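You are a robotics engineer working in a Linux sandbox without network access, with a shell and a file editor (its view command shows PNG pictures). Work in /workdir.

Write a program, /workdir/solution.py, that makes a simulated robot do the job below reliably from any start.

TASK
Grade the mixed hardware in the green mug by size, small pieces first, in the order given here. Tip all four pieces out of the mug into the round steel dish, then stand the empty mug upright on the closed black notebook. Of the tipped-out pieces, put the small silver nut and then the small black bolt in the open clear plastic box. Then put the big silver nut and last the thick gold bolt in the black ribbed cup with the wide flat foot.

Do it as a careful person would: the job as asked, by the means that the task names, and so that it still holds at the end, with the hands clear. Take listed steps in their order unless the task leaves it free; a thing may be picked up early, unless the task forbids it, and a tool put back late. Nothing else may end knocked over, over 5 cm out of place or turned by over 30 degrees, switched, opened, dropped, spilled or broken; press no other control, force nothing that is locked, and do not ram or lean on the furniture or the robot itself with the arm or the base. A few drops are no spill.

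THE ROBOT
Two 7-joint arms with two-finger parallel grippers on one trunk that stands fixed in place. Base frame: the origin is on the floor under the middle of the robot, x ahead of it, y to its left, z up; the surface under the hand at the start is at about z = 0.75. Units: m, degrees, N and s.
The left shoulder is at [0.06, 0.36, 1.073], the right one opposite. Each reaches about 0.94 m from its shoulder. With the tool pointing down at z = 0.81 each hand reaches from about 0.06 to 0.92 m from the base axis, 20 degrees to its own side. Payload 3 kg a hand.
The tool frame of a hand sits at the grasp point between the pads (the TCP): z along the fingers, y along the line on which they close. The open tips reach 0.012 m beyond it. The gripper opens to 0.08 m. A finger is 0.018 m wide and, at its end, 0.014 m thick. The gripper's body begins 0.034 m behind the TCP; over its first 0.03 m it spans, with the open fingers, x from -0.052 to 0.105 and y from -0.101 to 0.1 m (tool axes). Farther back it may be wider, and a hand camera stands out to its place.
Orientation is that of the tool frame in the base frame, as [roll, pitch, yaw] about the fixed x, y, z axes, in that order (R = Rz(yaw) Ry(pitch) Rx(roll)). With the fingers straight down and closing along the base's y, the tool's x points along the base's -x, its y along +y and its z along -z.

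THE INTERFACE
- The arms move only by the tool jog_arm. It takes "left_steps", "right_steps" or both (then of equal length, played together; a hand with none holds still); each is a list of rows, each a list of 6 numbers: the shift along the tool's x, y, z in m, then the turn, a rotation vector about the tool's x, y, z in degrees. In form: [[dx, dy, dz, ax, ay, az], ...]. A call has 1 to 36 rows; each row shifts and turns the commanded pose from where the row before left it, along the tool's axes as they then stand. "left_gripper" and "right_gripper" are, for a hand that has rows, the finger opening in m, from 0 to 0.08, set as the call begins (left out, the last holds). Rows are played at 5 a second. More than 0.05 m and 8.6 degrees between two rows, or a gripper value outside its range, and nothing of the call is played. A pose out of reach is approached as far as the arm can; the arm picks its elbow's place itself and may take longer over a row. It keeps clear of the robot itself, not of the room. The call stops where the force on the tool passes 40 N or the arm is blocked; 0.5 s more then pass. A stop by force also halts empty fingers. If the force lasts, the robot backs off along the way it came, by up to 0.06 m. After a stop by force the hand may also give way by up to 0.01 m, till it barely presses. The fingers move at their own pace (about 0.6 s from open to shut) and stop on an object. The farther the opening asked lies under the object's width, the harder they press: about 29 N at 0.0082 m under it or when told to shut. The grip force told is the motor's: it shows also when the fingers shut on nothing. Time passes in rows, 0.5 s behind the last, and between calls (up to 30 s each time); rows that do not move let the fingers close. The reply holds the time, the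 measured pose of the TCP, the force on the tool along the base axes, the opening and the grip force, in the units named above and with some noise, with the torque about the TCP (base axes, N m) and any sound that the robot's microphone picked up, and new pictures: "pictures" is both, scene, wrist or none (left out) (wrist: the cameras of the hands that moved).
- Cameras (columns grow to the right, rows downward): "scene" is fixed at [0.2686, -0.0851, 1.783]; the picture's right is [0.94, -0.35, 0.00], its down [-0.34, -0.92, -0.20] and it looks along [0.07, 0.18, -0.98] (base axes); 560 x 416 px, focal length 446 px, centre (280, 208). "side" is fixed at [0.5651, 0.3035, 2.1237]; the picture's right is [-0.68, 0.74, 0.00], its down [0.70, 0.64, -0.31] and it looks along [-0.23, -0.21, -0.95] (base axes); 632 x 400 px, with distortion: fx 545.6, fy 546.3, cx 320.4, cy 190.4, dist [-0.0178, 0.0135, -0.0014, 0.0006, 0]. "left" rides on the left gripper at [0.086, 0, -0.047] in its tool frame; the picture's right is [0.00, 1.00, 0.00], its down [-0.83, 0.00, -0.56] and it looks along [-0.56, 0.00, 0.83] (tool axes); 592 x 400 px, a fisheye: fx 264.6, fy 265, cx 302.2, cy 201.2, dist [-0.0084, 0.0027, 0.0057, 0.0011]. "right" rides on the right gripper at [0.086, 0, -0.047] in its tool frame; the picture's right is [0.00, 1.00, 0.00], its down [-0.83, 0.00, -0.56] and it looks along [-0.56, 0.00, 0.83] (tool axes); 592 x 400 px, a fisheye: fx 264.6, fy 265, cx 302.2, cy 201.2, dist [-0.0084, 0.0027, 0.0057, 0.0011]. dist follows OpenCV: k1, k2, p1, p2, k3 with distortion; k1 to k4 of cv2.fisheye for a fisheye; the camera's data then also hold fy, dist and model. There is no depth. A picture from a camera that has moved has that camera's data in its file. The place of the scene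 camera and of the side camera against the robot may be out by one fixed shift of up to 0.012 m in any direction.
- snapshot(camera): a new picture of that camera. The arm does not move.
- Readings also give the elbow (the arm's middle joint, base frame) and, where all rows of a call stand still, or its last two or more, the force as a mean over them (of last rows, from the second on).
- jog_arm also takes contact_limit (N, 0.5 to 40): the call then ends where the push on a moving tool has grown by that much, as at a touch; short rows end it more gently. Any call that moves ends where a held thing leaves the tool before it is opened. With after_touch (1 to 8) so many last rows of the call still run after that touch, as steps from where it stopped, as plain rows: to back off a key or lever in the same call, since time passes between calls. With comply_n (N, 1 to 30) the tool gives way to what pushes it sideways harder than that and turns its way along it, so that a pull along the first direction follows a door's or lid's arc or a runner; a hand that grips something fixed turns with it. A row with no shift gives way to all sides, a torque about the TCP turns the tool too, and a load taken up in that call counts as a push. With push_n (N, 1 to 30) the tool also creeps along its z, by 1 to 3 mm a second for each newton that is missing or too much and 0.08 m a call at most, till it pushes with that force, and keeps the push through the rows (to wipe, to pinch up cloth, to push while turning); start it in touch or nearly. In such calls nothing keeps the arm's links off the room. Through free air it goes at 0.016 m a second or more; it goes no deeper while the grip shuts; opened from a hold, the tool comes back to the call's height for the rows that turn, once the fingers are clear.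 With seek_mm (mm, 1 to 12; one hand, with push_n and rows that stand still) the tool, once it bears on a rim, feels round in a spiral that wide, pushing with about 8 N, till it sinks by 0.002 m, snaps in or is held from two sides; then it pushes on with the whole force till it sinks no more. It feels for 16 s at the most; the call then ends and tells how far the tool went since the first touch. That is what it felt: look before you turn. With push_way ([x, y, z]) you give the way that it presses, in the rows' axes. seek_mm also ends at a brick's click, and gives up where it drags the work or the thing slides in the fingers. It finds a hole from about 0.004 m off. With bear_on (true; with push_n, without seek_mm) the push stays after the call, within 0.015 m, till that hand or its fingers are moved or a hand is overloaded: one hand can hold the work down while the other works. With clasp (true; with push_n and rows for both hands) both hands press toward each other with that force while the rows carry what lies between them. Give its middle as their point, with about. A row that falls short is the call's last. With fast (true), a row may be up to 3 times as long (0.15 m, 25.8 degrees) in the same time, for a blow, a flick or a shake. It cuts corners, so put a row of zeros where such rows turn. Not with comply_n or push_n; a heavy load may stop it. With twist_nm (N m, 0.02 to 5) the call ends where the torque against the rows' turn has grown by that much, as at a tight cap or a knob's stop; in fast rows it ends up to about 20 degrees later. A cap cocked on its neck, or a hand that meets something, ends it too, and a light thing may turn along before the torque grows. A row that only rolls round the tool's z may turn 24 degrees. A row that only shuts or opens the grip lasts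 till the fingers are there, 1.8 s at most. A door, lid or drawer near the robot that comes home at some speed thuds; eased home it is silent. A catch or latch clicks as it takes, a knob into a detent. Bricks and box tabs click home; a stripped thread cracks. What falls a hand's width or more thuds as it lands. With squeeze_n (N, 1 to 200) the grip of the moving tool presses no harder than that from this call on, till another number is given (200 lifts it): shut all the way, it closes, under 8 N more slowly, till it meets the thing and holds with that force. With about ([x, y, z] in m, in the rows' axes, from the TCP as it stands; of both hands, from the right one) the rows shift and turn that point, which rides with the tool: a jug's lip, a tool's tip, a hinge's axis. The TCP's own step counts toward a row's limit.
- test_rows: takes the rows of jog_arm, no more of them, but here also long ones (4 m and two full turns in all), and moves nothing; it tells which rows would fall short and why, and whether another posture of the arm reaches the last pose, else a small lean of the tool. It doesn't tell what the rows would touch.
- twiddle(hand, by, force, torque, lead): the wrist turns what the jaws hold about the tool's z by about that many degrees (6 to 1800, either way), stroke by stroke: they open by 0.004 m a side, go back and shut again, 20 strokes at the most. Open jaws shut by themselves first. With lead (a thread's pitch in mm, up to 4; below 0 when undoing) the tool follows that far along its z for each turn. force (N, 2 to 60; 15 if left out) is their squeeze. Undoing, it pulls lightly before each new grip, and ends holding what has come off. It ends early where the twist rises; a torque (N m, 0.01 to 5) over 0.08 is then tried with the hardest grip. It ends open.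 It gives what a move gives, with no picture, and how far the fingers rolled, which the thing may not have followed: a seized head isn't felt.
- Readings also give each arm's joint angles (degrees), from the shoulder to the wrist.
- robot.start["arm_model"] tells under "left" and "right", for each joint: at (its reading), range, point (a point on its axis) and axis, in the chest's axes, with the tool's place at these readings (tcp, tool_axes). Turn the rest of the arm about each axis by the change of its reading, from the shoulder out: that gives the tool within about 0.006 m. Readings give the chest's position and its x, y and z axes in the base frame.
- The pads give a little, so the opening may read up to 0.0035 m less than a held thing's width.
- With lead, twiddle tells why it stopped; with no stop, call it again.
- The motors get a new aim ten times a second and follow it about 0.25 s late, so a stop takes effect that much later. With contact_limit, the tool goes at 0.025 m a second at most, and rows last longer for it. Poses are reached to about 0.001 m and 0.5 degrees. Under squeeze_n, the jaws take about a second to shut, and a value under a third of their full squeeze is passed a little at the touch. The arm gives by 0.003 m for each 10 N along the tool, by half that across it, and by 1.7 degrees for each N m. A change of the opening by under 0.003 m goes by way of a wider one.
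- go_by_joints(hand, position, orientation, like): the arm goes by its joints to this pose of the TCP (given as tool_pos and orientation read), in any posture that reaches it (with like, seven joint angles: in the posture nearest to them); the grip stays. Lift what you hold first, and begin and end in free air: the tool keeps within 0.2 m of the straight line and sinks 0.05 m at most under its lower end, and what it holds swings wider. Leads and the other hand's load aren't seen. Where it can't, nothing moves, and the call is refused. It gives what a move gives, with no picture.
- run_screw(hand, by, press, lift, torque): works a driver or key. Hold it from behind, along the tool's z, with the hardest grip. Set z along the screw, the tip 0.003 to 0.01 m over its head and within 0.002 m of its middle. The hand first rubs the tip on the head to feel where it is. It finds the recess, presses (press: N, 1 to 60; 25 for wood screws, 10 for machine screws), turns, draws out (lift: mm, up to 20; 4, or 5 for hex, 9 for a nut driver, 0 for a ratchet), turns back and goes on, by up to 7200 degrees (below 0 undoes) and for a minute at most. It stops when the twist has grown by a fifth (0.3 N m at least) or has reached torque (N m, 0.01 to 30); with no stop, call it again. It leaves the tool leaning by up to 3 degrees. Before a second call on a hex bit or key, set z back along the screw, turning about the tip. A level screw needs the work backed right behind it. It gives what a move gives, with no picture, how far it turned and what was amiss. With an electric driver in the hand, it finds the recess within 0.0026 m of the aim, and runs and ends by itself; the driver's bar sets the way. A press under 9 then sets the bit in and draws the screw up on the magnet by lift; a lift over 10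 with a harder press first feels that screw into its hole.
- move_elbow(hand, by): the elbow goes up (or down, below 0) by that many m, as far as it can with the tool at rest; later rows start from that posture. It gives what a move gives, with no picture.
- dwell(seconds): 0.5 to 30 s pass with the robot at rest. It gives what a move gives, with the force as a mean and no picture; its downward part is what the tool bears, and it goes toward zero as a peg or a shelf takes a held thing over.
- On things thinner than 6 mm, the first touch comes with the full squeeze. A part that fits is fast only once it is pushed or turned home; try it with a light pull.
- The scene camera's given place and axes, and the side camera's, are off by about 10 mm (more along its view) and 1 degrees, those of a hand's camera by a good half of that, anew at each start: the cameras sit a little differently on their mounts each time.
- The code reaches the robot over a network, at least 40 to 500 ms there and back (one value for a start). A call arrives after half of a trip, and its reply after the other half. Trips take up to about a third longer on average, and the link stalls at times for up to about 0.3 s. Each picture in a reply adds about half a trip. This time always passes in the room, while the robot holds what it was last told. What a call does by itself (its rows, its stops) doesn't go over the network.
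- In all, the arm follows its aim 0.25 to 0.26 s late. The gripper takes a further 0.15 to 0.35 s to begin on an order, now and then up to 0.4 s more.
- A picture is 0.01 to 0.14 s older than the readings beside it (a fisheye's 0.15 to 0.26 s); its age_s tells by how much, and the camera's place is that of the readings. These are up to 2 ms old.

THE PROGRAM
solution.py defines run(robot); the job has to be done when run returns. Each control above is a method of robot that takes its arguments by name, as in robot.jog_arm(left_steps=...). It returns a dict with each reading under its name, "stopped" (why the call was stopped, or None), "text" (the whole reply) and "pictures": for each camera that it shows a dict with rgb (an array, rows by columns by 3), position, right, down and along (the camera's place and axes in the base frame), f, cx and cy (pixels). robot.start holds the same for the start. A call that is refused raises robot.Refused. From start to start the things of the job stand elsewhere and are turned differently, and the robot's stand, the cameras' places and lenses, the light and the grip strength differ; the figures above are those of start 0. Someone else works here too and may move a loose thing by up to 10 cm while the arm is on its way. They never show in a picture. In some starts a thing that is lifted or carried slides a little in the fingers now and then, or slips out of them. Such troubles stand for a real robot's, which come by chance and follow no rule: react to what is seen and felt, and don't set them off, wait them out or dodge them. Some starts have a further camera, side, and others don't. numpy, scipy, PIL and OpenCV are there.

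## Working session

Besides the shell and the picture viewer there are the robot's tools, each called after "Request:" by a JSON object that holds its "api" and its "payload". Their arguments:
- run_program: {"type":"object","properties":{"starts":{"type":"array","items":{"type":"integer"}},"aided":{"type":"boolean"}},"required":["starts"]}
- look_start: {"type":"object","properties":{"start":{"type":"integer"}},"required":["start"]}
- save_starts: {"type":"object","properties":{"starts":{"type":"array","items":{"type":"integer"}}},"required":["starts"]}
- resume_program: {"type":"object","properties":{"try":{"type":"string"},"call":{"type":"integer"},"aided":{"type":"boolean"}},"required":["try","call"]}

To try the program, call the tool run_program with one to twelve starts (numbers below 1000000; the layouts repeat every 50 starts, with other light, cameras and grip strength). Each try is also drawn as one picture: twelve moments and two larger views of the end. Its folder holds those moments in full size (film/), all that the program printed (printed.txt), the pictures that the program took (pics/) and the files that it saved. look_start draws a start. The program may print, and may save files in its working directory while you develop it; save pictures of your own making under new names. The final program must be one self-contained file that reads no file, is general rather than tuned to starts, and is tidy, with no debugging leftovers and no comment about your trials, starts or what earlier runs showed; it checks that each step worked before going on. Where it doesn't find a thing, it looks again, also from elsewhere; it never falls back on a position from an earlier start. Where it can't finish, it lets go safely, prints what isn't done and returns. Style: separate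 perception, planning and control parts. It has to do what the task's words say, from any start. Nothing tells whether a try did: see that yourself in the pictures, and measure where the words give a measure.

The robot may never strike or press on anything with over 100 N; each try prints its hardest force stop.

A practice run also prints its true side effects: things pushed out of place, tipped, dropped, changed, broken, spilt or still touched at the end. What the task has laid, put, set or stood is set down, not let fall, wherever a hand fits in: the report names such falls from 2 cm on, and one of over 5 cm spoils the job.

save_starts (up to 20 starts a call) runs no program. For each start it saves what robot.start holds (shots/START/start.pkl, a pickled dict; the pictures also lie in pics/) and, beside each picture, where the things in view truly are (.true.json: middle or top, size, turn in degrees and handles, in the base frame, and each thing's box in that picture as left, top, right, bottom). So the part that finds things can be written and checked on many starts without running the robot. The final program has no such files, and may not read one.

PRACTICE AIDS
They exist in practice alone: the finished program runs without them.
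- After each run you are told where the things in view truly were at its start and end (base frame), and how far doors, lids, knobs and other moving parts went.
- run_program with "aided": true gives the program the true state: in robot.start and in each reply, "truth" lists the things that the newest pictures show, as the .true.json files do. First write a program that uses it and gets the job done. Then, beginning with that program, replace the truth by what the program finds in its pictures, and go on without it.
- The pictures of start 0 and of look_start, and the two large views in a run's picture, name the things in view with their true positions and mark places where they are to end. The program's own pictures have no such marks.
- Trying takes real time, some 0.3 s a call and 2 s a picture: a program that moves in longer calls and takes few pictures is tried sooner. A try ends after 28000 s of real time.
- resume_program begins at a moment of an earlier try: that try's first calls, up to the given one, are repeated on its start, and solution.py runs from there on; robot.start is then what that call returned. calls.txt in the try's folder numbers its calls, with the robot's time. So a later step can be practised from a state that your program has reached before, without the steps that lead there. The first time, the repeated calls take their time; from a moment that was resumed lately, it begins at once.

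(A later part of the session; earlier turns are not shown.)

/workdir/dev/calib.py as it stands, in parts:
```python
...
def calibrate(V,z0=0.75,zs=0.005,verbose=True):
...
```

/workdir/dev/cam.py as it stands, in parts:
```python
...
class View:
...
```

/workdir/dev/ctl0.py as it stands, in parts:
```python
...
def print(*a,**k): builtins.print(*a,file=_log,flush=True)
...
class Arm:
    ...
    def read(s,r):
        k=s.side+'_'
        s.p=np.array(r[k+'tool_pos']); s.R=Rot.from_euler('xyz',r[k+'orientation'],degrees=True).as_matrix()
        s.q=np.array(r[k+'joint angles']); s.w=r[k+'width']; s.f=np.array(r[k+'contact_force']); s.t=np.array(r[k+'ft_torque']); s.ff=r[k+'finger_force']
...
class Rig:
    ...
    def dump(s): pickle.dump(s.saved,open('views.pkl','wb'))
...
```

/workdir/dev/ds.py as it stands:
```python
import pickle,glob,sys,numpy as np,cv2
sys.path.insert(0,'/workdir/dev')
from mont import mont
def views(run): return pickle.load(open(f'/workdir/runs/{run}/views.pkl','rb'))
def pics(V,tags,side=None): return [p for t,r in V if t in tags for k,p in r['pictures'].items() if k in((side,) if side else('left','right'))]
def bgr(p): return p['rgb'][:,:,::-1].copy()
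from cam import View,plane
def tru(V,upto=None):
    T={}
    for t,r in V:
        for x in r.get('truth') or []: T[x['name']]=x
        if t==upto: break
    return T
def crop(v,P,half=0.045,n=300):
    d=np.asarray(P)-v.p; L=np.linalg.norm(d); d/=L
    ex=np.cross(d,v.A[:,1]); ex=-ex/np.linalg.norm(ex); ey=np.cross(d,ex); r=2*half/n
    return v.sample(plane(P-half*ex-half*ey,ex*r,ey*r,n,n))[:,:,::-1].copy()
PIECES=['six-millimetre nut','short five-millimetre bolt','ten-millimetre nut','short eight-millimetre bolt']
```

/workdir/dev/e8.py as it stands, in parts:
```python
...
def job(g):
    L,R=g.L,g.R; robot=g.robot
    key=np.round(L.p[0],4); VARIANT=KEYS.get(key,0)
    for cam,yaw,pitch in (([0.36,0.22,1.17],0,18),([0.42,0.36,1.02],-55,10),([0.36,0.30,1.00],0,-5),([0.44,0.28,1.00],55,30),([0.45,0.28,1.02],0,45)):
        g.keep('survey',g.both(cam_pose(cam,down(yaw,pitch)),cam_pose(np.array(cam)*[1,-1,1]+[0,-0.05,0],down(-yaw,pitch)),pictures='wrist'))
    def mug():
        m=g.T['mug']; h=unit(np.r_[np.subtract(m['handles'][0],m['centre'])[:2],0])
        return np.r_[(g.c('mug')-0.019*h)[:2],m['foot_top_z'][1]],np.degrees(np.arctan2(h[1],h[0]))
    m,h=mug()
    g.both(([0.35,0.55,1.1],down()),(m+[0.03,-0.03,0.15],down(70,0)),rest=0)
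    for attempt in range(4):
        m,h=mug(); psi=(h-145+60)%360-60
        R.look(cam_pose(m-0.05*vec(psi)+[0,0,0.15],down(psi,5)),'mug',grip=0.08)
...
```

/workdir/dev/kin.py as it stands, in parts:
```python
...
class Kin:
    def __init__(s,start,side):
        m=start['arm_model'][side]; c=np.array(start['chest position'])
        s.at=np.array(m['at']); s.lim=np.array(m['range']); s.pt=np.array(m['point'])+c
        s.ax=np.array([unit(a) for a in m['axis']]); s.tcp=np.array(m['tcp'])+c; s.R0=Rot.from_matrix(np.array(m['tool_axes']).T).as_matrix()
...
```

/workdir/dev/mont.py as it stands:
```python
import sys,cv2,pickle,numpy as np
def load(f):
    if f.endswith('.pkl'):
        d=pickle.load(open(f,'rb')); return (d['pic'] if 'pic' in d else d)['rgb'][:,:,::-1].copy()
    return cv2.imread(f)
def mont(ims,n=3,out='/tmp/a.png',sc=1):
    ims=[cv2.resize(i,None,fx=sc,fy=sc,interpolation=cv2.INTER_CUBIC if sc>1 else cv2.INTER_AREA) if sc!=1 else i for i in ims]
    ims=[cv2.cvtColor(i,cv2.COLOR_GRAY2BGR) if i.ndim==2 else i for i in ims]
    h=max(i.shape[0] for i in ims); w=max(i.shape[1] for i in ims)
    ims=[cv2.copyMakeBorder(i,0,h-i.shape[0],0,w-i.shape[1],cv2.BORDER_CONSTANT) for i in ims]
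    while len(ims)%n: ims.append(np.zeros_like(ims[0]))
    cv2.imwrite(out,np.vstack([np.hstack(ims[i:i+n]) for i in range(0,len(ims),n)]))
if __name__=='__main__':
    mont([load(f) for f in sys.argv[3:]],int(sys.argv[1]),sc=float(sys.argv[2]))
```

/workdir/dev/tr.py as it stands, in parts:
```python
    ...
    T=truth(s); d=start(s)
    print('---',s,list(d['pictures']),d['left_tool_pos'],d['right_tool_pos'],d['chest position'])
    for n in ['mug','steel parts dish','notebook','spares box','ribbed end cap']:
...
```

Request:
{"api": "run_program", "payload": {"starts": [6,7,8,9,10,11], "aided": true}}

```text
start 6: the program ran to its end; ended at 107 s after 34 calls; force stops 0; side effects: none; picture: runs/010_start6/film.png
truly, at the start (base frame, m): mug middle [0.35, -0.248, 0.797], turned -90.0 degrees; steel parts dish middle [0.391, 0.094, 0.771], turned -50.0 degrees; notebook middle [0.542, -0.162, 0.756], turned 81.0 degrees; six-millimetre nut middle [0.348, -0.248, 0.759], turned -90.0 degrees; spares box middle [0.325, 0.347, 0.78], turned 26.0 degrees; short five-millimetre bolt middle [0.331, -0.239, 0.76], turned -85.0 degrees; ten-millimetre nut middle [0.346, -0.212, 0.761], turned -90.0 degrees; ribbed end cap middle [0.733, 0.063, 0.762], turned 117.0 degrees; short eight-millimetre bolt middle [0.371, -0.234, 0.762], turned -90.0 degrees; yellow bolt middle [0.515, -0.29, 0.768], turned -78.0 degrees; big silver bolt middle [0.55, -0.35, 0.771], turned -78.0 degrees; big silver nut middle [0.55, -0.35, 0.765], turned -78.0 degrees; green circuit board middle [0.63, -0.45, 0.76], turned -82.0 degrees; soldering iron middle [0.644, -0.565, 0.793], turned -90.0 degrees
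truly, at the end (base frame, m): mug middle [0.532, -0.172, 0.81], turned -137.0 degrees; steel parts dish middle [0.391, 0.094, 0.771], turned -50.0 degrees; notebook middle [0.542, -0.162, 0.756], turned 81.0 degrees; spares box middle [0.325, 0.347, 0.78], turned 26.0 degrees; short five-millimetre bolt middle [0.392, 0.118, 0.778], turned 65.0 degrees; ten-millimetre nut middle [0.38, 0.131, 0.768], turned -161.0 degrees; ribbed end cap middle [0.733, 0.063, 0.762], turned 117.0 degrees; short eight-millimetre bolt middle [0.368, 0.117, 0.769], turned -16.0 degrees; small black pot middle [0.84, 0.073, 0.767], turned -90.0 degrees; six-millimetre washer middle [0.877, 0.122, 0.751], turned -65.0 degrees; six-millimetre washer middle [0.889, 0.142, 0.751], turned -90.0 degrees; long six-millimetre bolt middle [0.868, 0.19, 0.754], turned 143.0 degrees; short six-millimetre bolt middle [0.901, 0.226, 0.754], turned 157.0 degrees; medium spanner middle [0.75, -0.18, 0.754], turned -90.0 degrees; cross screwdriver middle [0.83, -0.2, 0.765], turned -90.0 degrees; vented controller lid middle [0.559, 0.278, 0.784], turned -61.0 degrees

start 7: the program ran to its end; ended at 106 s after 34 calls; force stops 0; side effects: none; picture: runs/010_start7/film.png
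truly, at the start (base frame, m): mug middle [0.35, -0.248, 0.797], turned -90.0 degrees; steel parts dish middle [0.317, -0.054, 0.771], turned -124.0 degrees; notebook middle [0.587, -0.151, 0.756], turned -82.0 degrees; spares box middle [0.325, 0.25, 0.78], turned -124.0 degrees; short five-millimetre bolt middle [0.331, -0.239, 0.76], turned -85.0 degrees; ten-millimetre nut middle [0.346, -0.212, 0.761], turned -90.0 degrees; ribbed end cap middle [0.686, 0.034, 0.762], turned -4.0 degrees; short eight-millimetre bolt middle [0.371, -0.234, 0.762], turned -90.0 degrees; soldering iron middle [0.644, -0.565, 0.793], turned -90.0 degrees; vented controller lid middle [0.559, 0.278, 0.784], turned -61.0 degrees; big silver bolt middle [0.55, -0.35, 0.771], turned -78.0 degrees; big silver nut middle [0.55, -0.35, 0.765], turned -78.0 degrees; green circuit board middle [0.63, -0.45, 0.76], turned -82.0 degrees; black controller box middle [0.566, 0.281, 0.766], turned -69.0 degrees; yellow bolt middle [0.515, -0.29, 0.768], turned -78.0 degrees; soldering iron rest middle [0.65, -0.565, 0.778], turned -90.0 degrees
truly, at the end (base frame, m): mug middle [0.576, -0.157, 0.81], turned -136.0 degrees; steel parts dish middle [0.317, -0.054, 0.771], turned -124.0 degrees; notebook middle [0.587, -0.151, 0.756], turned -82.0 degrees; six-millimetre nut middle [0.292, -0.025, 0.766], turned -116.0 degrees; spares box middle [0.325, 0.25, 0.78], turned -124.0 degrees; short five-millimetre bolt middle [0.321, -0.054, 0.767], turned -90.0 degrees; ten-millimetre nut middle [0.322, -0.094, 0.768], turned 48.0 degrees; ribbed end cap middle [0.686, 0.034, 0.762], turned -4.0 degrees; short eight-millimetre bolt middle [0.289, -0.079, 0.769], turned -26.0 degrees; small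 black pot middle [0.839, 0.073, 0.767], turned -90.0 degrees; six-millimetre washer middle [0.877, 0.122, 0.751], turned -65.0 degrees; six-millimetre washer middle [0.889, 0.142, 0.751], turned -90.0 degrees; medium spanner middle [0.75, -0.18, 0.754], turned -90.0 degrees; long six-millimetre bolt middle [0.868, 0.191, 0.754], turned 143.0 degrees; vented controller lid middle [0.559, 0.278, 0.784], turned -61.0 degrees; cross screwdriver middle [0.83, -0.2, 0.765], turned -90.0 degrees
truly, parts that move: controller power button slides from 0 (shut) to 2 (open) mm: -0 at the start, -0 to -0 on the way, -0 at the end

start 8: the program ran to its end; ended at 96 s after 34 calls; force stops 0; side effects: none; picture: runs/010_start8/film.png
truly, at the start (base frame, m): mug middle [0.4, -0.198, 0.797], turned -90.0 degrees; steel parts dish middle [0.335, 0.067, 0.771], turned -73.0 degrees; notebook middle [0.582, -0.017, 0.756], turned -65.0 degrees; spares box middle [0.394, 0.461, 0.78], turned 55.0 degrees; short five-millimetre bolt middle [0.381, -0.189, 0.76], turned -85.0 degrees; ten-millimetre nut middle [0.396, -0.162, 0.761], turned -90.0 degrees; ribbed end cap middle [0.641, 0.194, 0.762], turned 108.0 degrees; short eight-millimetre bolt middle [0.421, -0.184, 0.762], turned -90.0 degrees; big silver bolt middle [0.6, -0.3, 0.771], turned -78.0 degrees; big silver nut middle [0.6, -0.3, 0.765], turned -78.0 degrees; yellow bolt middle [0.565, -0.24, 0.768], turned -78.0 degrees; yellow nut middle [0.565, -0.24, 0.764], turned -78.0 degrees; vented controller lid middle [0.609, 0.328, 0.784], turned -61.0 degrees; green circuit board middle [0.68, -0.4, 0.76], turned -82.0 degrees; black controller box middle [0.616, 0.331, 0.766],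 turned -69.0 degrees; soldering iron middle [0.694, -0.515, 0.793], turned -90.0 degrees
truly, at the end (base frame, m): mug middle [0.572, -0.015, 0.81], turned -127.0 degrees; steel parts dish middle [0.335, 0.067, 0.771], turned -73.0 degrees; notebook middle [0.582, -0.017, 0.756], turned -65.0 degrees; six-millimetre nut middle [0.336, 0.095, 0.769], turned -18.0 degrees; spares box middle [0.394, 0.461, 0.78], turned 55.0 degrees; short five-millimetre bolt middle [0.298, 0.069, 0.767], turned -60.0 degrees; ten-millimetre nut middle [0.282, 0.061, 0.772], turned -146.0 degrees; ribbed end cap middle [0.641, 0.194, 0.762], turned 108.0 degrees; short eight-millimetre bolt middle [0.308, 0.095, 0.769], turned -43.0 degrees; vented controller lid middle [0.609, 0.328, 0.784], turned -61.0 degrees; black controller box middle [0.616, 0.331, 0.766], turned -69.0 degrees; small black pot middle [0.889, 0.123, 0.767], turned -90.0 degrees; long six-millimetre bolt middle [0.918, 0.241, 0.754], turned 143.0 degrees; six-millimetre washer middle [0.927, 0.172, 0.751], turned -65.0 degrees; long six-millimetre bolt middle [0.695, 0.513, 0.754], turned 110.0 degrees; short six-millimetre bolt middle [0.739, 0.502, 0.754], turned 60.0 degrees
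truly, parts that move: controller power button slides from 0 (shut) to 2 (open) mm: -0 at the start, -0 to -0 on the way, -0 at the end

start 9: the program ran to its end; ended at 101 s after 34 calls; force stops 0; side effects: none; picture: runs/010_start9/film.png
truly, at the start (base frame, m): mug middle [0.35, -0.248, 0.797], turned -90.0 degrees; steel parts dish middle [0.303, -0.012, 0.771], turned -9.0 degrees; notebook middle [0.58, -0.143, 0.756], turned -3.0 degrees; six-millimetre nut middle [0.348, -0.248, 0.759], turned -90.0 degrees; spares box middle [0.363, 0.386, 0.78], turned -49.0 degrees; short five-millimetre bolt middle [0.331, -0.239, 0.76], turned -85.0 degrees; ten-millimetre nut middle [0.346, -0.212, 0.761], turned -90.0 degrees; ribbed end cap middle [0.689, 0.108, 0.762], turned 6.0 degrees; short eight-millimetre bolt middle [0.371, -0.234, 0.762], turned -90.0 degrees; yellow bolt middle [0.515, -0.29, 0.768], turned -78.0 degrees; big silver bolt middle [0.55, -0.35, 0.771], turned -78.0 degrees; big silver nut middle [0.55, -0.35, 0.765], turned -78.0 degrees; green circuit board middle [0.63, -0.45, 0.76], turned -82.0 degrees; soldering iron middle [0.644, -0.565, 0.793], turned -90.0 degrees
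truly, at the end (base frame, m): mug middle [0.569, -0.152, 0.81], turned -136.0 degrees; steel parts dish middle [0.303, -0.012, 0.771], turned -9.0 degrees; notebook middle [0.58, -0.143, 0.756], turned -3.0 degrees; six-millimetre nut middle [0.287, -0.047, 0.769], turned -100.0 degrees; spares box middle [0.363, 0.386, 0.78], turned -49.0 degrees; short five-millimetre bolt middle [0.264, -0.01, 0.767], turned -8.0 degrees; ten-millimetre nut middle [0.294, 0.038, 0.768], turned 61.0 degrees; ribbed end cap middle [0.689, 0.108, 0.762], turned 6.0 degrees; short eight-millimetre bolt middle [0.266, 0.003, 0.769], turned -25.0 degrees; small black pot middle [0.84, 0.073, 0.767], turned -90.0 degrees; six-millimetre washer middle [0.877, 0.122, 0.751], turned -65.0 degrees; long six-millimetre bolt middle [0.868, 0.19, 0.754], turned 143.0 degrees; six-millimetre washer middle [0.889, 0.142, 0.751], turned -90.0 degrees; vented controller lid middle [0.559, 0.278, 0.784], turned -61.0 degrees; black controller box middle [0.566, 0.281, 0.766], turned -69.0 degrees; short six-millimetre bolt middle [0.901, 0.226, 0.754], turned 157.0 degrees
truly, parts that move: controller power button slides from 0 (shut) to 2 (open) mm: -0 at the start, -0 to -0 on the way, -0 at the end

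start 10: the program ran to its end; ended at 100 s after 34 calls; force stops 0; side effects: none; picture: runs/010_start10/film.png
truly, at the start (base frame, m): mug middle [0.35, -0.298, 0.797], turned -90.0 degrees; steel parts dish middle [0.315, -0.098, 0.771], turned 64.0 degrees; notebook middle [0.56, -0.21, 0.756], turned -90.0 degrees; spares box middle [0.293, 0.388, 0.78], turned -107.0 degrees; short five-millimetre bolt middle [0.331, -0.289, 0.76], turned -85.0 degrees; ten-millimetre nut middle [0.346, -0.262, 0.761], turned -90.0 degrees; ribbed end cap middle [0.55, -0.035, 0.762], turned -48.0 degrees; short eight-millimetre bolt middle [0.371, -0.284, 0.762], turned -90.0 degrees; yellow bolt middle [0.515, -0.34, 0.768], turned -78.0 degrees; yellow nut middle [0.515, -0.34, 0.764], turned -78.0 degrees; vented controller lid middle [0.559, 0.228, 0.784], turned -61.0 degrees; big silver bolt middle [0.55, -0.4, 0.771], turned -78.0 degrees; big silver nut middle [0.55, -0.4, 0.765], turned -78.0 degrees; black controller box middle [0.566, 0.231, 0.766], turned -69.0 degrees; green circuit board middle [0.63, -0.5, 0.76], turned -82.0 degrees; small black pot middle [0.84, 0.023, 0.767], turned -90.0 degrees
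truly, at the end (base frame, m): mug middle [0.55, -0.217, 0.81], turned -143.0 degrees; steel parts dish middle [0.315, -0.098, 0.771], turned 64.0 degrees; notebook middle [0.56, -0.21, 0.756], turned -90.0 degrees; spares box middle [0.293, 0.388, 0.78], turned -107.0 degrees; short five-millimetre bolt middle [0.277, -0.089, 0.767], turned -56.0 degrees; ten-millimetre nut middle [0.339, -0.114, 0.772], turned -130.0 degrees; ribbed end cap middle [0.55, -0.035, 0.762], turned -48.0 degrees; short eight-millimetre bolt middle [0.352, -0.106, 0.769], turned -77.0 degrees; vented controller lid middle [0.559, 0.228, 0.784], turned -61.0 degrees; black controller box middle [0.566, 0.231, 0.766], turned -69.0 degrees; medium spanner middle [0.75, -0.23, 0.754], turned -90.0 degrees; small black pot middle [0.84, 0.023, 0.767], turned -90.0 degrees; yellow bolt middle [0.515, -0.34, 0.768], turned -78.0 degrees; yellow nut middle [0.515, -0.34, 0.764], turned -78.0 degrees; six-millimetre washer middle [0.877, 0.072, 0.751], turned -65.0 degrees; cross screwdriver middle [0.83, -0.25, 0.765], turned -90.0 degrees
truly, parts that move: controller power button slides from 0 (shut) to 2 (open) mm: -0 at the start, -0 to -0 on the way, -0 at the end

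start 11: the program ran to its end; ended at 103 s after 34 calls; force stops 0; side effects: none; picture: runs/010_start11/film.png
truly, at the start (base frame, m): mug middle [0.35, -0.298, 0.797], turned -90.0 degrees; steel parts dish middle [0.34, -0.107, 0.771], turned -134.0 degrees; notebook middle [0.586, -0.201, 0.756], turned -1.0 degrees; spares box middle [0.367, 0.144, 0.78], turned -36.0 degrees; short five-millimetre bolt middle [0.331, -0.289, 0.76], turned -85.0 degrees; ten-millimetre nut middle [0.346, -0.262, 0.761], turned -90.0 degrees; ribbed end cap middle [0.726, 0.156, 0.762], turned -19.0 degrees; short eight-millimetre bolt middle [0.371, -0.284, 0.762], turned -90.0 degrees; vented controller lid middle [0.559, 0.228, 0.784], turned -61.0 degrees; big silver bolt middle [0.55, -0.4, 0.771], turned -78.0 degrees; yellow bolt middle [0.515, -0.34, 0.768], turned -78.0 degrees; big silver nut middle [0.55, -0.4, 0.765], turned -78.0 degrees; yellow nut middle [0.515, -0.34, 0.764], turned -78.0 degrees; black controller box middle [0.566, 0.231, 0.766], turned -69.0 degrees; soldering iron middle [0.644, -0.615, 0.793], turned -90.0 degrees; green circuit board middle [0.63, -0.5, 0.76], turned -82.0 degrees
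truly, at the end (base frame, m): mug middle [0.574, -0.21, 0.81], turned -142.0 degrees; steel parts dish middle [0.34, -0.107, 0.771], turned -134.0 degrees; notebook middle [0.586, -0.201, 0.756], turned -1.0 degrees; spares box middle [0.367, 0.144, 0.78], turned -36.0 degrees; short five-millimetre bolt middle [0.312, -0.064, 0.779], turned -33.0 degrees; ten-millimetre nut middle [0.334, -0.091, 0.768], turned 178.0 degrees; ribbed end cap middle [0.726, 0.156, 0.762], turned -19.0 degrees; short eight-millimetre bolt middle [0.312, -0.077, 0.769], turned 66.0 degrees; long six-millimetre bolt middle [0.868, 0.141, 0.754], turned 143.0 degrees; vented controller lid middle [0.559, 0.228, 0.784], turned -61.0 degrees; small black pot middle [0.839, 0.023, 0.767], turned -90.0 degrees; six-millimetre washer middle [0.877, 0.072, 0.751], turned -65.0 degrees; six-millimetre washer middle [0.889, 0.092, 0.751], turned -90.0 degrees; black controller box middle [0.566, 0.231, 0.766], turned -69.0 degrees; short six-millimetre bolt middle [0.901, 0.176, 0.754], turned 157.0 degrees; short six-millimetre bolt middle [0.689, 0.402, 0.754], turned 60.0 degrees
truly, parts that move: controller power button slides from 0 (shut) to 2 (open) mm: -0 at the start, -0 to -0 on the way, -0 at the end
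```

```bash
cd /workdir; for s in 6 7 8 9 10 11; do echo == $s; grep -E '#|STOP' runs/010_start$s/log.txt | grep -v -E 'stood|STOP.*force on' | cut -c1-130 | tr '\n' ';'; echo; done; python3 - <<'E'
import sys; sys.path.insert(0,'/workdir/dev')
from ds import *
ims=[]
for s in range(6,12):
    V=views(f'010_start{s}'); T=tru(V); P=np.array(T['steel parts dish']['centre'])
    ims+=[crop(View(p),P,0.075,480) for p in pics(V,['dishtop'],'left')]
mont(ims,3)
E
```

```text
== 6
#mug [ 0.35  -0.229  0.845] -90.0 0;#grasp 0.0062 35.5;#variant 0;#poured w 0.0061 35.9 122;#book w 0.0061 45;#down [ 0.5792 -0.1668  0.8492] [-0.2 -0.7 -3.3] 0.0061;# [array([-19.,  -2.,   6.]), array([ 1., 24., 15.]), array([-11.,  37.,   5.]), array([-23.,  23.,   6.])];
== 7
#mug [ 0.35  -0.229  0.845] -90.0 0;#grasp 0.0067 23.4;#variant 1;#poured w 0.0066 23.0 119;#book w 0.0066 42;#down [ 0.6224 -0.1557  0.8508] [ 0.4 -0.3 -3. ] 0.0066;# [array([-25.,  29.,   3.]), array([4., 0., 4.]), array([  5., -40.,   5.]), array([-28., -25.,   6.])];
== 8
#mug [ 0.4   -0.179  0.845] -90.0 0;#grasp 0.0065 32.6;#variant 2;#poured w 0.0064 33.5 114;#book w 0.0061 37;#down [ 0.6183 -0.0142  0.852 ] [-0.7 -0.8 -2.5] 0.0061;# [array([ 1., 28.,  6.]), array([-37.,   2.,   4.]), array([-53.,  -6.,   9.]), array([-27.,  28.,   6.])];
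== 9
#mug [ 0.35  -0.229  0.845] -90.0 0;#grasp 0.0067 22.1;#variant 0;#poured w 0.0066 21.6 121;#book w 0.0066 44;#down [ 0.6156 -0.1465  0.8491] [ 0.1  0.3 -3.5] 0.0066;# [array([-16., -35.,   6.]), array([-39.,   2.,   4.]), array([-9., 50.,  5.]), array([-37.,  15.,   6.])];
== 10
#mug [ 0.35  -0.279  0.845] -90.0 0;#grasp 0.0065 21.9;#variant 1;#poured w 0.0064 21.9 121;#book w 0.0064 44;#down [ 0.5974 -0.218   0.8485] [ 1.  -0.3 -2. ] 0.0064;# [array([-31., -42.,   3.]), array([-38.,   9.,   4.]), array([ 24., -16.,   9.]), array([37., -8.,  6.])];
== 11
#mug [ 0.35  -0.279  0.845] -90.0 0;#grasp 0.0067 37.3;#variant 2;#poured w 0.0064 37.4 122;#book w 0.0064 45;#down [ 0.6213 -0.2091  0.8491] [ 0.3  0.5 -2.3] 0.0064;# [array([-26.,  42.,  11.]), array([-28.,  43.,  16.]), array([-6., 16.,  5.]), array([-28.,  30.,   6.])];
```

View /tmp/a.png

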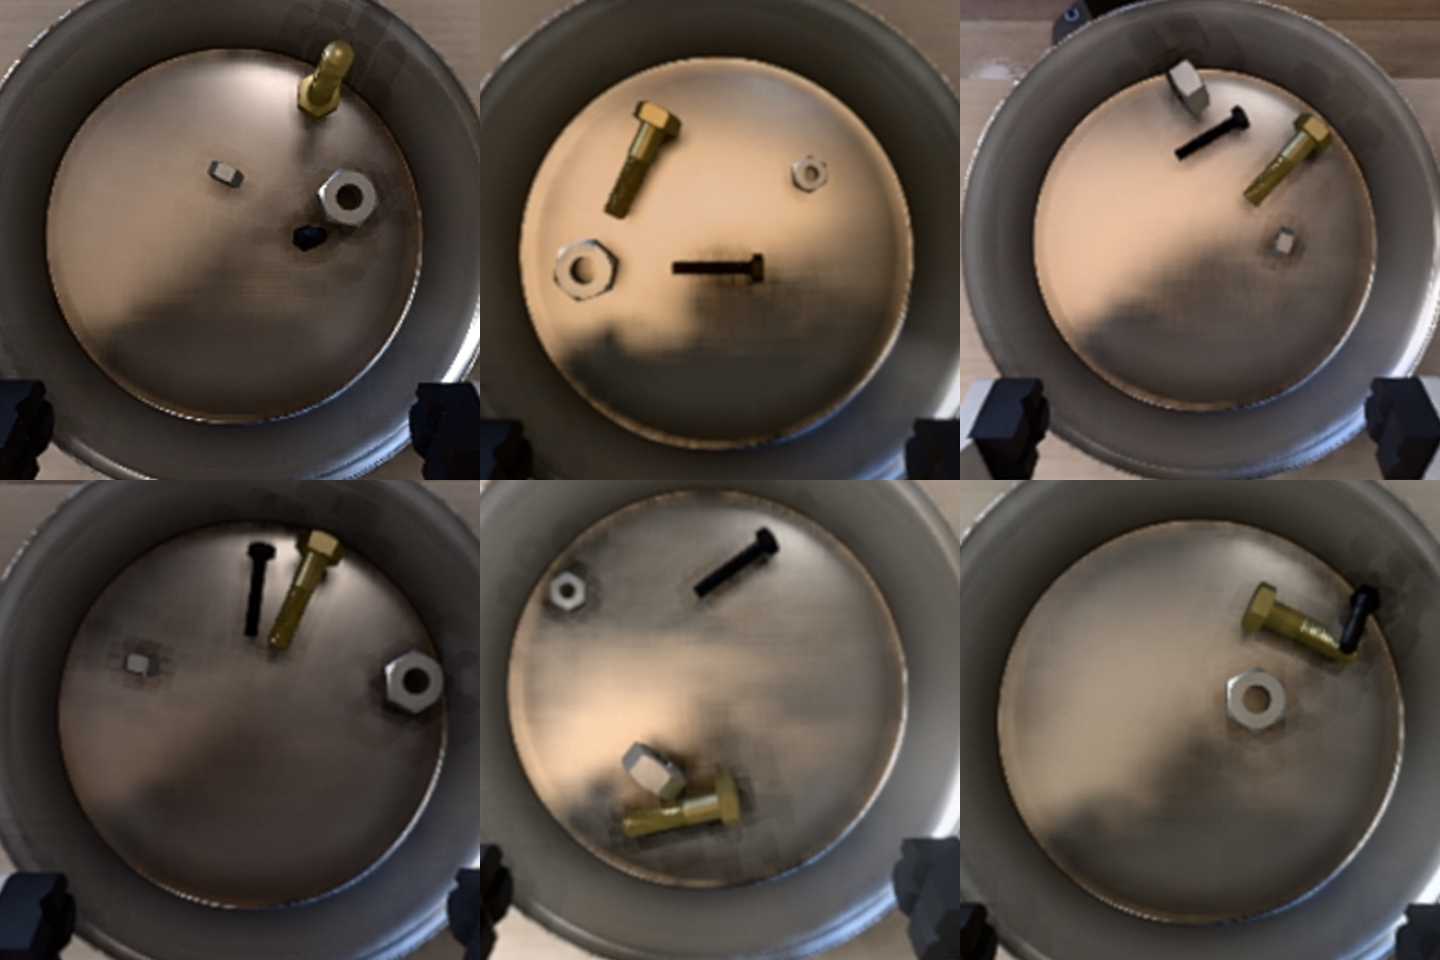

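```bash
cd /workdir
cat > dev/t4.py <<'E'
from ds import *
from calib import calibrate
import os,time
for run in sys.argv[1:]:
    V=views(run); out={}
    for side in ('left','right'):
        t=time.time(); W=[View(p) for p in pics(V,['start','survey'],side)]
        x=calibrate(W,verbose=False); out[side]=x; print(run,side,x[:3]*1e3,np.degrees(x[3:6]),x[6],'%.1f'%(time.time()-t),flush=True)
    pickle.dump(out,open(f'/workdir/runs/{run}/fix.pkl','wb'))
E
cd dev; (OMP_NUM_THREADS=1 python3 t4.py 009_start2 009_start37 010_start6 010_start7 > /tmp/o1 &  OMP_NUM_THREADS=1 python3 t4.py 010_start8 010_start9 010_start10 010_start11 > /tmp/o2; wait); cat /tmp/o1 /tmp/o2
python3 - <<'E'
from ds import *
V=views('010_start8')
mont([bgr(p) for p in pics(V,['start','survey'],'left')]+[bgr(p) for p in pics(V,['start','survey'],'right')],4,sc=0.75)
E
```

```text
009_start2 left [0.8856 2.4912 2.9354] [-0.0709 -0.3368 -0.0603] 0.7515530365220613 4.2
009_start2 right [ 0.1907 -3.4556  4.3712] [0.5867 0.3116 0.2065] 0.7506754109117006 5.0
009_start37 left [ 0.6587 -2.4875  2.4395] [ 0.0217 -0.0631  0.4736] 0.7509187362814195 4.4
009_start37 right [-2.1547 -2.4536 -5.8628] [-0.6259  0.5394 -0.3753] 0.7506146578978213 5.1
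010_start6 left [ 2.7021  4.7861 -2.9719] [ 0.5051 -0.4429 -0.0882] 0.7506000873281389 4.6
010_start6 right [ 5.5987 -0.568   2.9151] [-0.3577  0.3687 -0.0334] 0.7507589784600908 5.6
010_start7 left [-1.0863 -2.9641  3.1663] [ 0.1924  0.4118 -0.1424] 0.7505254298095871 5.2
010_start7 right [ 5.5055  1.6311 -7.6087] [-0.1306  0.1691  0.1455] 0.7501720249544387 5.5
010_start8 left [ -0.8818   0.9524 -17.7461] [ 0.3751 -0.2392  0.2214] 0.7511928295273315 5.1
010_start8 right [ -1.0027   2.341  -10.2577] [-0.5045 -0.4909  0.1484] 0.749871316330496 5.1
010_start9 left [-3.6887  2.3703  1.4134] [-0.1095  0.2463  0.6855] 0.7500840966179223 5.4
010_start9 right [-3.0915  3.3611  3.369 ] [ 0.2112 -0.1039 -0.2004] 0.7506129911094184 5.5
010_start10 left [2.9056 8.0725 4.6864] [-0.154   0.3862  0.6929] 0.7509067604831071 5.4
010_start10 right [-5.355  -5.9339  1.4818] [-0.023  -0.1702 -0.3235] 0.7502271776359408 4.9
010_start11 left [-0.8044  0.5809  8.4064] [ 0.3783  0.593  -0.2691] 0.7512378667677289 5.9
010_start11 right [-2.6127 -1.8585  0.3056] [-0.5597  0.4795  0.0589] 0.7502691980544364 5.1
```

View /tmp/a.png

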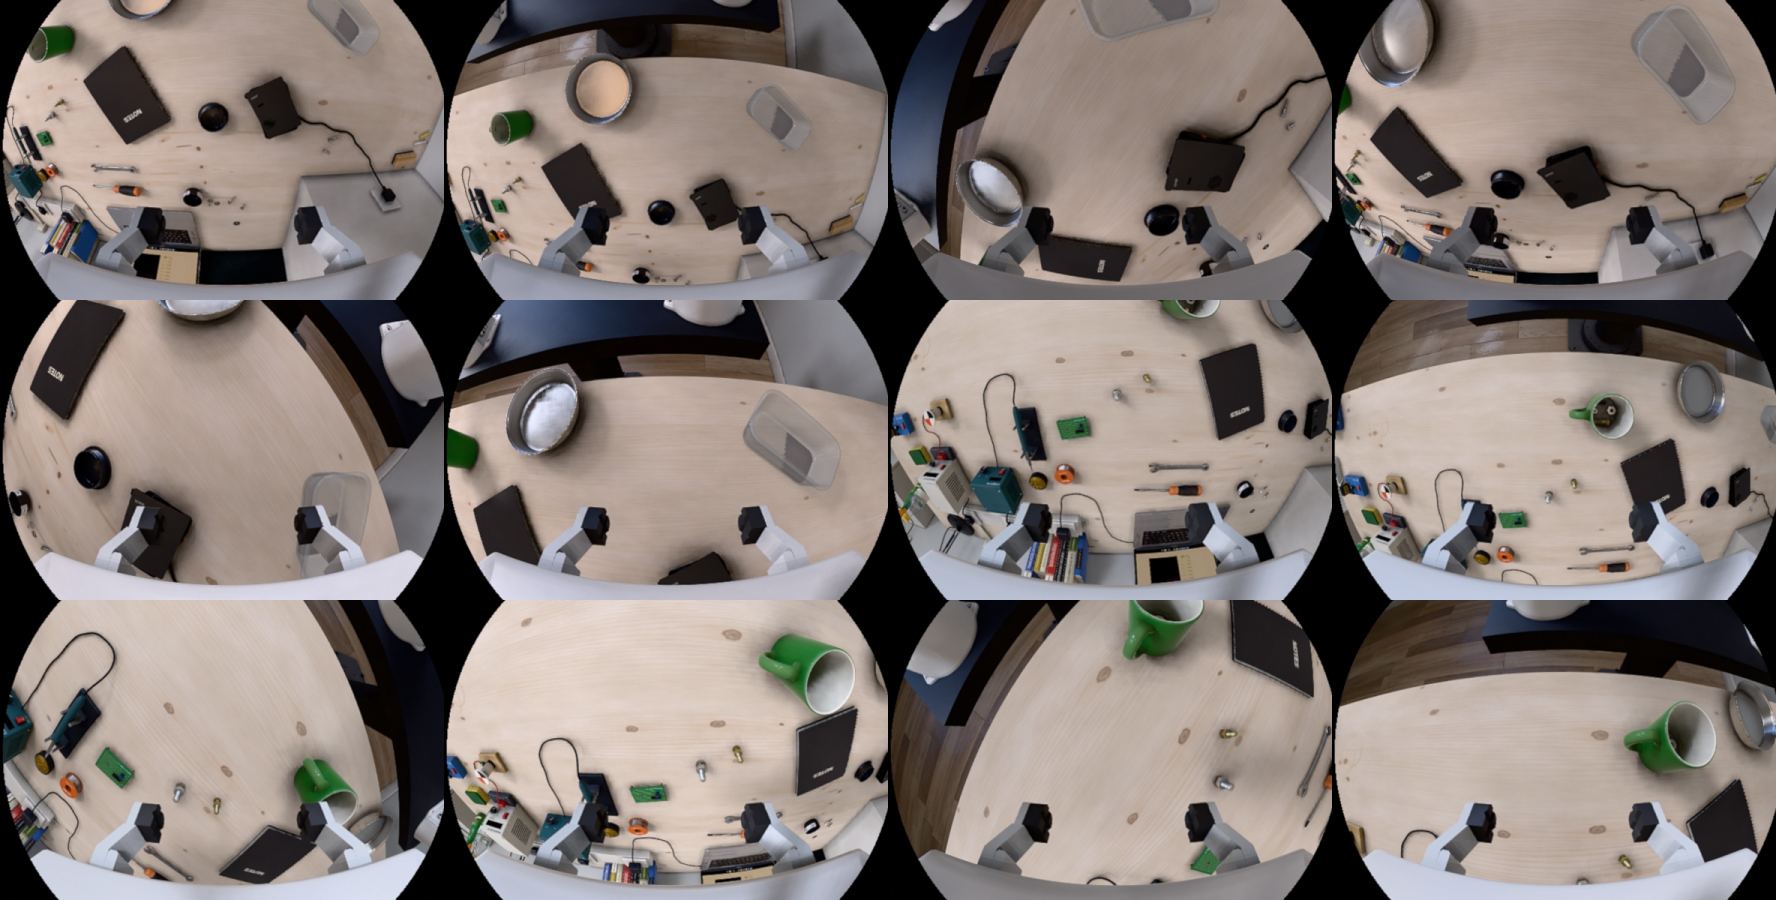

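```bash
cd /workdir && cat > src/p0_base.py <<'E'
"""Tip the hardware out of the mug, stand the mug on the notebook and grade the pieces by size."""
import itertools
from dataclasses import dataclass

import cv2
import numpy as np
from scipy.optimize import least_squares
from scipy.spatial.transform import Rotation

# ======================================================================================
# Geometry
# ======================================================================================

X, Y, UP = np.eye(3)
TIP = 0.012                                  # the finger tips lie this far beyond the TCP
PALM = 0.034                                 # and the palm this far behind it
PAD_HALF = 0.009                             # half the width of a finger
FINGER = 0.014                               # its thickness at the tip
FULL_OPEN = 0.08
CAMERA = np.array([0.086, 0.0, -0.047])      # the hand camera, in the tool frame


def unit(v):
    v = np.asarray(v, float)
    return v / np.maximum(np.linalg.norm(v, axis=-1, keepdims=True), 1e-12)


def turn(axis, degrees):
    return Rotation.from_rotvec(np.multiply.outer(degrees, axis), degrees=True).as_matrix()


def heading(degrees):
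    a = np.radians(degrees)
    return np.stack([np.cos(a), np.sin(a), np.zeros_like(a)], -1)


def azimuth(v):
    return np.degrees(np.arctan2(v[1], v[0]))


def wrap(degrees, middle=0.0, period=360.0):
    """The equivalent angle that is nearest to middle."""
    return (degrees - middle + period / 2) % period + middle - period / 2


def at(point, z):
    return np.array([point[0], point[1], z])


def apart(a, b):
    """Distance on the plan."""
    return float(np.hypot(a[0] - b[0], a[1] - b[1]))


def downward(yaw=0.0, pitch=0.0):
    """Fingers down with the camera behind them along yaw; pitch swings the camera up."""
    return turn(UP, yaw) @ turn(Y, pitch) @ np.diag([-1.0, 1.0, -1.0])


def camera_pose(eye, yaw, pitch):
    """The tool pose that puts the hand camera at eye."""
    axes = downward(yaw, pitch)
    return np.asarray(eye) - axes @ CAMERA, axes


E
cat > src/p1_view.py <<'E'
# ======================================================================================
# Perception: pictures
# ======================================================================================

def blur(image, sigma):
    return cv2.GaussianBlur(image, (0, 0), sigma)


def disc(radius):
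    return cv2.getStructuringElement(cv2.MORPH_ELLIPSE, (2 * int(radius) + 1,) * 2)


def fill_hull(image, pixels, value):
    cv2.fillConvexPoly(image, cv2.convexHull(np.round(pixels).astype(np.int32)), value)


def lookup(image, pixels, mode=cv2.INTER_LINEAR):
    """The image's values at a 2-D array of pixels; zero outside."""
    return cv2.remap(image, np.ascontiguousarray(pixels, np.float32), None, mode)


def tool_pose(reply, side):
    return (np.array(reply[side + "_tool_pos"]),
            Rotation.from_euler("xyz", reply[side + "_orientation"], degrees=True).as_matrix())


class View:
    """A picture of a hand's fisheye camera, with the place that it was taken from."""

    def __init__(self, reply, side, mount=np.zeros(6)):
        picture = reply["pictures"][side]
        self.rgb = picture["rgb"]
        self.focal = np.array([picture["f"], picture["fy"]])
        self.middle = np.array([picture["cx"], picture["cy"]])
        self.lens = np.r_[picture["dist"][::-1], 1.0]
        self.given_eye = np.array(picture["position"])
        self.given_axes = Rotation.from_matrix(
            np.c_[picture["right"], picture["down"], picture["along"]]).as_matrix()
        self.tool = tool_pose(reply, side)
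        self.opening = reply[side + "_width"]
        self.remount(mount)

    def remount(self, mount):
        """Applies the camera's error on its mount: a shift and a rotation vector."""
        self.eye = self.given_eye + self.given_axes @ mount[:3]
        self.axes = self.given_axes @ Rotation.from_rotvec(mount[3:6]).as_matrix()
        rows, columns = np.indices(self.rgb.shape[:2])
        clear = (np.hypot(columns - self.middle[0], rows - self.middle[1]) < 280).astype(np.uint8)
        clear[:2] = 0
        outline = [(-0.003, 0.015), (0.017, 0.015), (0.032, -0.02), (0.032, -PALM), (-0.003, -PALM)]
        for sign in (-1, 1):
            finger = [(x, sign * (self.opening / 2 + y), z) for x in (-0.013, 0.013) for y, z in outline]
            fill_hull(clear, self.project(self.tool[0] + finger @ self.tool[1].T), 0)
        palm = self.project(self.tool[0] + self.tool[1] @ [0.022, 0.0, -PALM])
        clear[rows > palm[1] - 8 - 0.0006 * (columns - palm[0]) ** 2] = 0
        self.clear = clear

    def project(self, points):
        local = (np.asarray(points) - self.eye) @ self.axes
        radius = np.hypot(local[..., 0], local[..., 1]) + 1e-12
        angle = np.minimum(np.arctan2(radius, local[..., 2]), 1.5)
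        scale = angle * np.polyval(self.lens, angle * angle) / radius
        return local[..., :2] * scale[..., None] * self.focal + self.middle


class Sheet:
    """A view redrawn as a map of a level square: rows run along y, columns along x."""

    def __init__(self, view, middle, half, pitch):
        self.eye, self.pitch = view.eye, pitch
        self.corner = np.asarray(middle) - [half, half, 0.0]
        rows, columns = np.indices((int(round(2 * half / pitch)) + 1,) * 2)
        self.points = self.corner + pitch * np.dstack([columns, rows, 0 * rows])
        pixels = view.project(self.points)
        self.rgb = np.maximum(lookup(view.rgb.astype(np.float32), pixels, cv2.INTER_CUBIC), 0)
        self.log = np.log(self.rgb + 6)
        self.clear = lookup(view.clear, pixels, cv2.INTER_NEAREST)
        reach = np.linalg.norm(self.points - self.eye, axis=-1)
        self.grain = reach * reach / abs(self.eye[2] - self.corner[2]) / view.focal[0]

    def pixel(self, points):
        """Where points of any height appear on the map."""
        ray = points - self.eye
        on_plane = self.eye[:2] + ray[..., :2] * ((self.corner[2] - self.eye[2]) / ray[..., 2:])
        return (on_plane - self.corner[:2]) / self.pitch

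    def edges(self, faint, sigma=1.0):
        """Sharp edges as (cos, sin) of twice their direction; contrast counts up to about faint."""
        smooth = blur(self.log, sigma)
        gy, gx = np.gradient(smooth, axis=(0, 1))
        xx, yy, xy = (gx * gx).mean(2), (gy * gy).mean(2), (gx * gy).mean(2)
        strength = np.sqrt(xx + yy) + 1e-6
        around = blur(strength, 2.5 * sigma)
        field = np.dstack([yy - xx, -2 * xy]) / (strength * (around + faint * 0.25 / sigma))[..., None]
        field -= blur(field, 3.5 * sigma)
        return field * cv2.erode(self.clear, disc(3 * sigma))[..., None]


E
cat > dev/pp.py <<'E'
import sys,pickle,glob,os,time
sys.path.insert(0,'/workdir/dev')
from mont import mont
for f in sorted(glob.glob('/workdir/src/p[0-5]_*.py')): exec(compile(open(f).read(),f,'exec'))
np.set_printoptions(precision=2,suppress=True,linewidth=160)
NAMES=['six-millimetre nut','short five-millimetre bolt','ten-millimetre nut','short eight-millimetre bolt']
class Run:
    def __init__(s,name):
        s.name=name; s.V=pickle.load(open(f'/workdir/runs/{name}/views.pkl','rb')); s.fix=pickle.load(open(f'/workdir/runs/{name}/fix.pkl','rb'))
    def views(s,tags,side=None): return [View(r,k,s.fix[k]) for t,r in s.V if t in tags for k in r['pictures'] if k in ((side,) if side else ('left','right'))]
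    def truth(s,upto=None):
        T={}
        for t,r in s.V:
            for x in r.get('truth') or []: T[x['name']]=x
            if t==upto: break
        return T
RUNS=[os.path.basename(os.path.dirname(f)) for f in sorted(glob.glob('/workdir/runs/*/fix.pkl'))]
def u8(a,lo,hi): return np.clip((a-lo)/(hi-lo)*255,0,255).astype(np.uint8)
E
cd dev; python3 - <<'E'
from pp import *
ims=[]
for run,k in (('009_start37',0),('009_start37',2),('010_start8',2),('010_start9',4)):
    r=Run(run); T=r.truth(); d=at(T['steel parts dish']['centre'],0.7635)
    v=r.views(['dishtop','dish'],'left')[k]
    s=Sheet(v,d,0.08,0.0004)
    L=blur(s.log,1); g=L@np.float32([-.55,1,-.45]); g-=np.median(g)
    lum=L.mean(2); dk=cv2.morphologyEx(lum,cv2.MORPH_CLOSE,disc(18))-lum
    e=s.edges(0.1)
    ims+=[(s.rgb*(0.5+0.5*s.clear[...,None])*1.3).clip(0,255).astype(np.uint8)[:,:,::-1],u8(g,0,0.4),u8(dk,0,1.5),u8(np.linalg.norm(e,axis=2),0,1)]
mont(ims,4)
E
```

```text
(no output)
```

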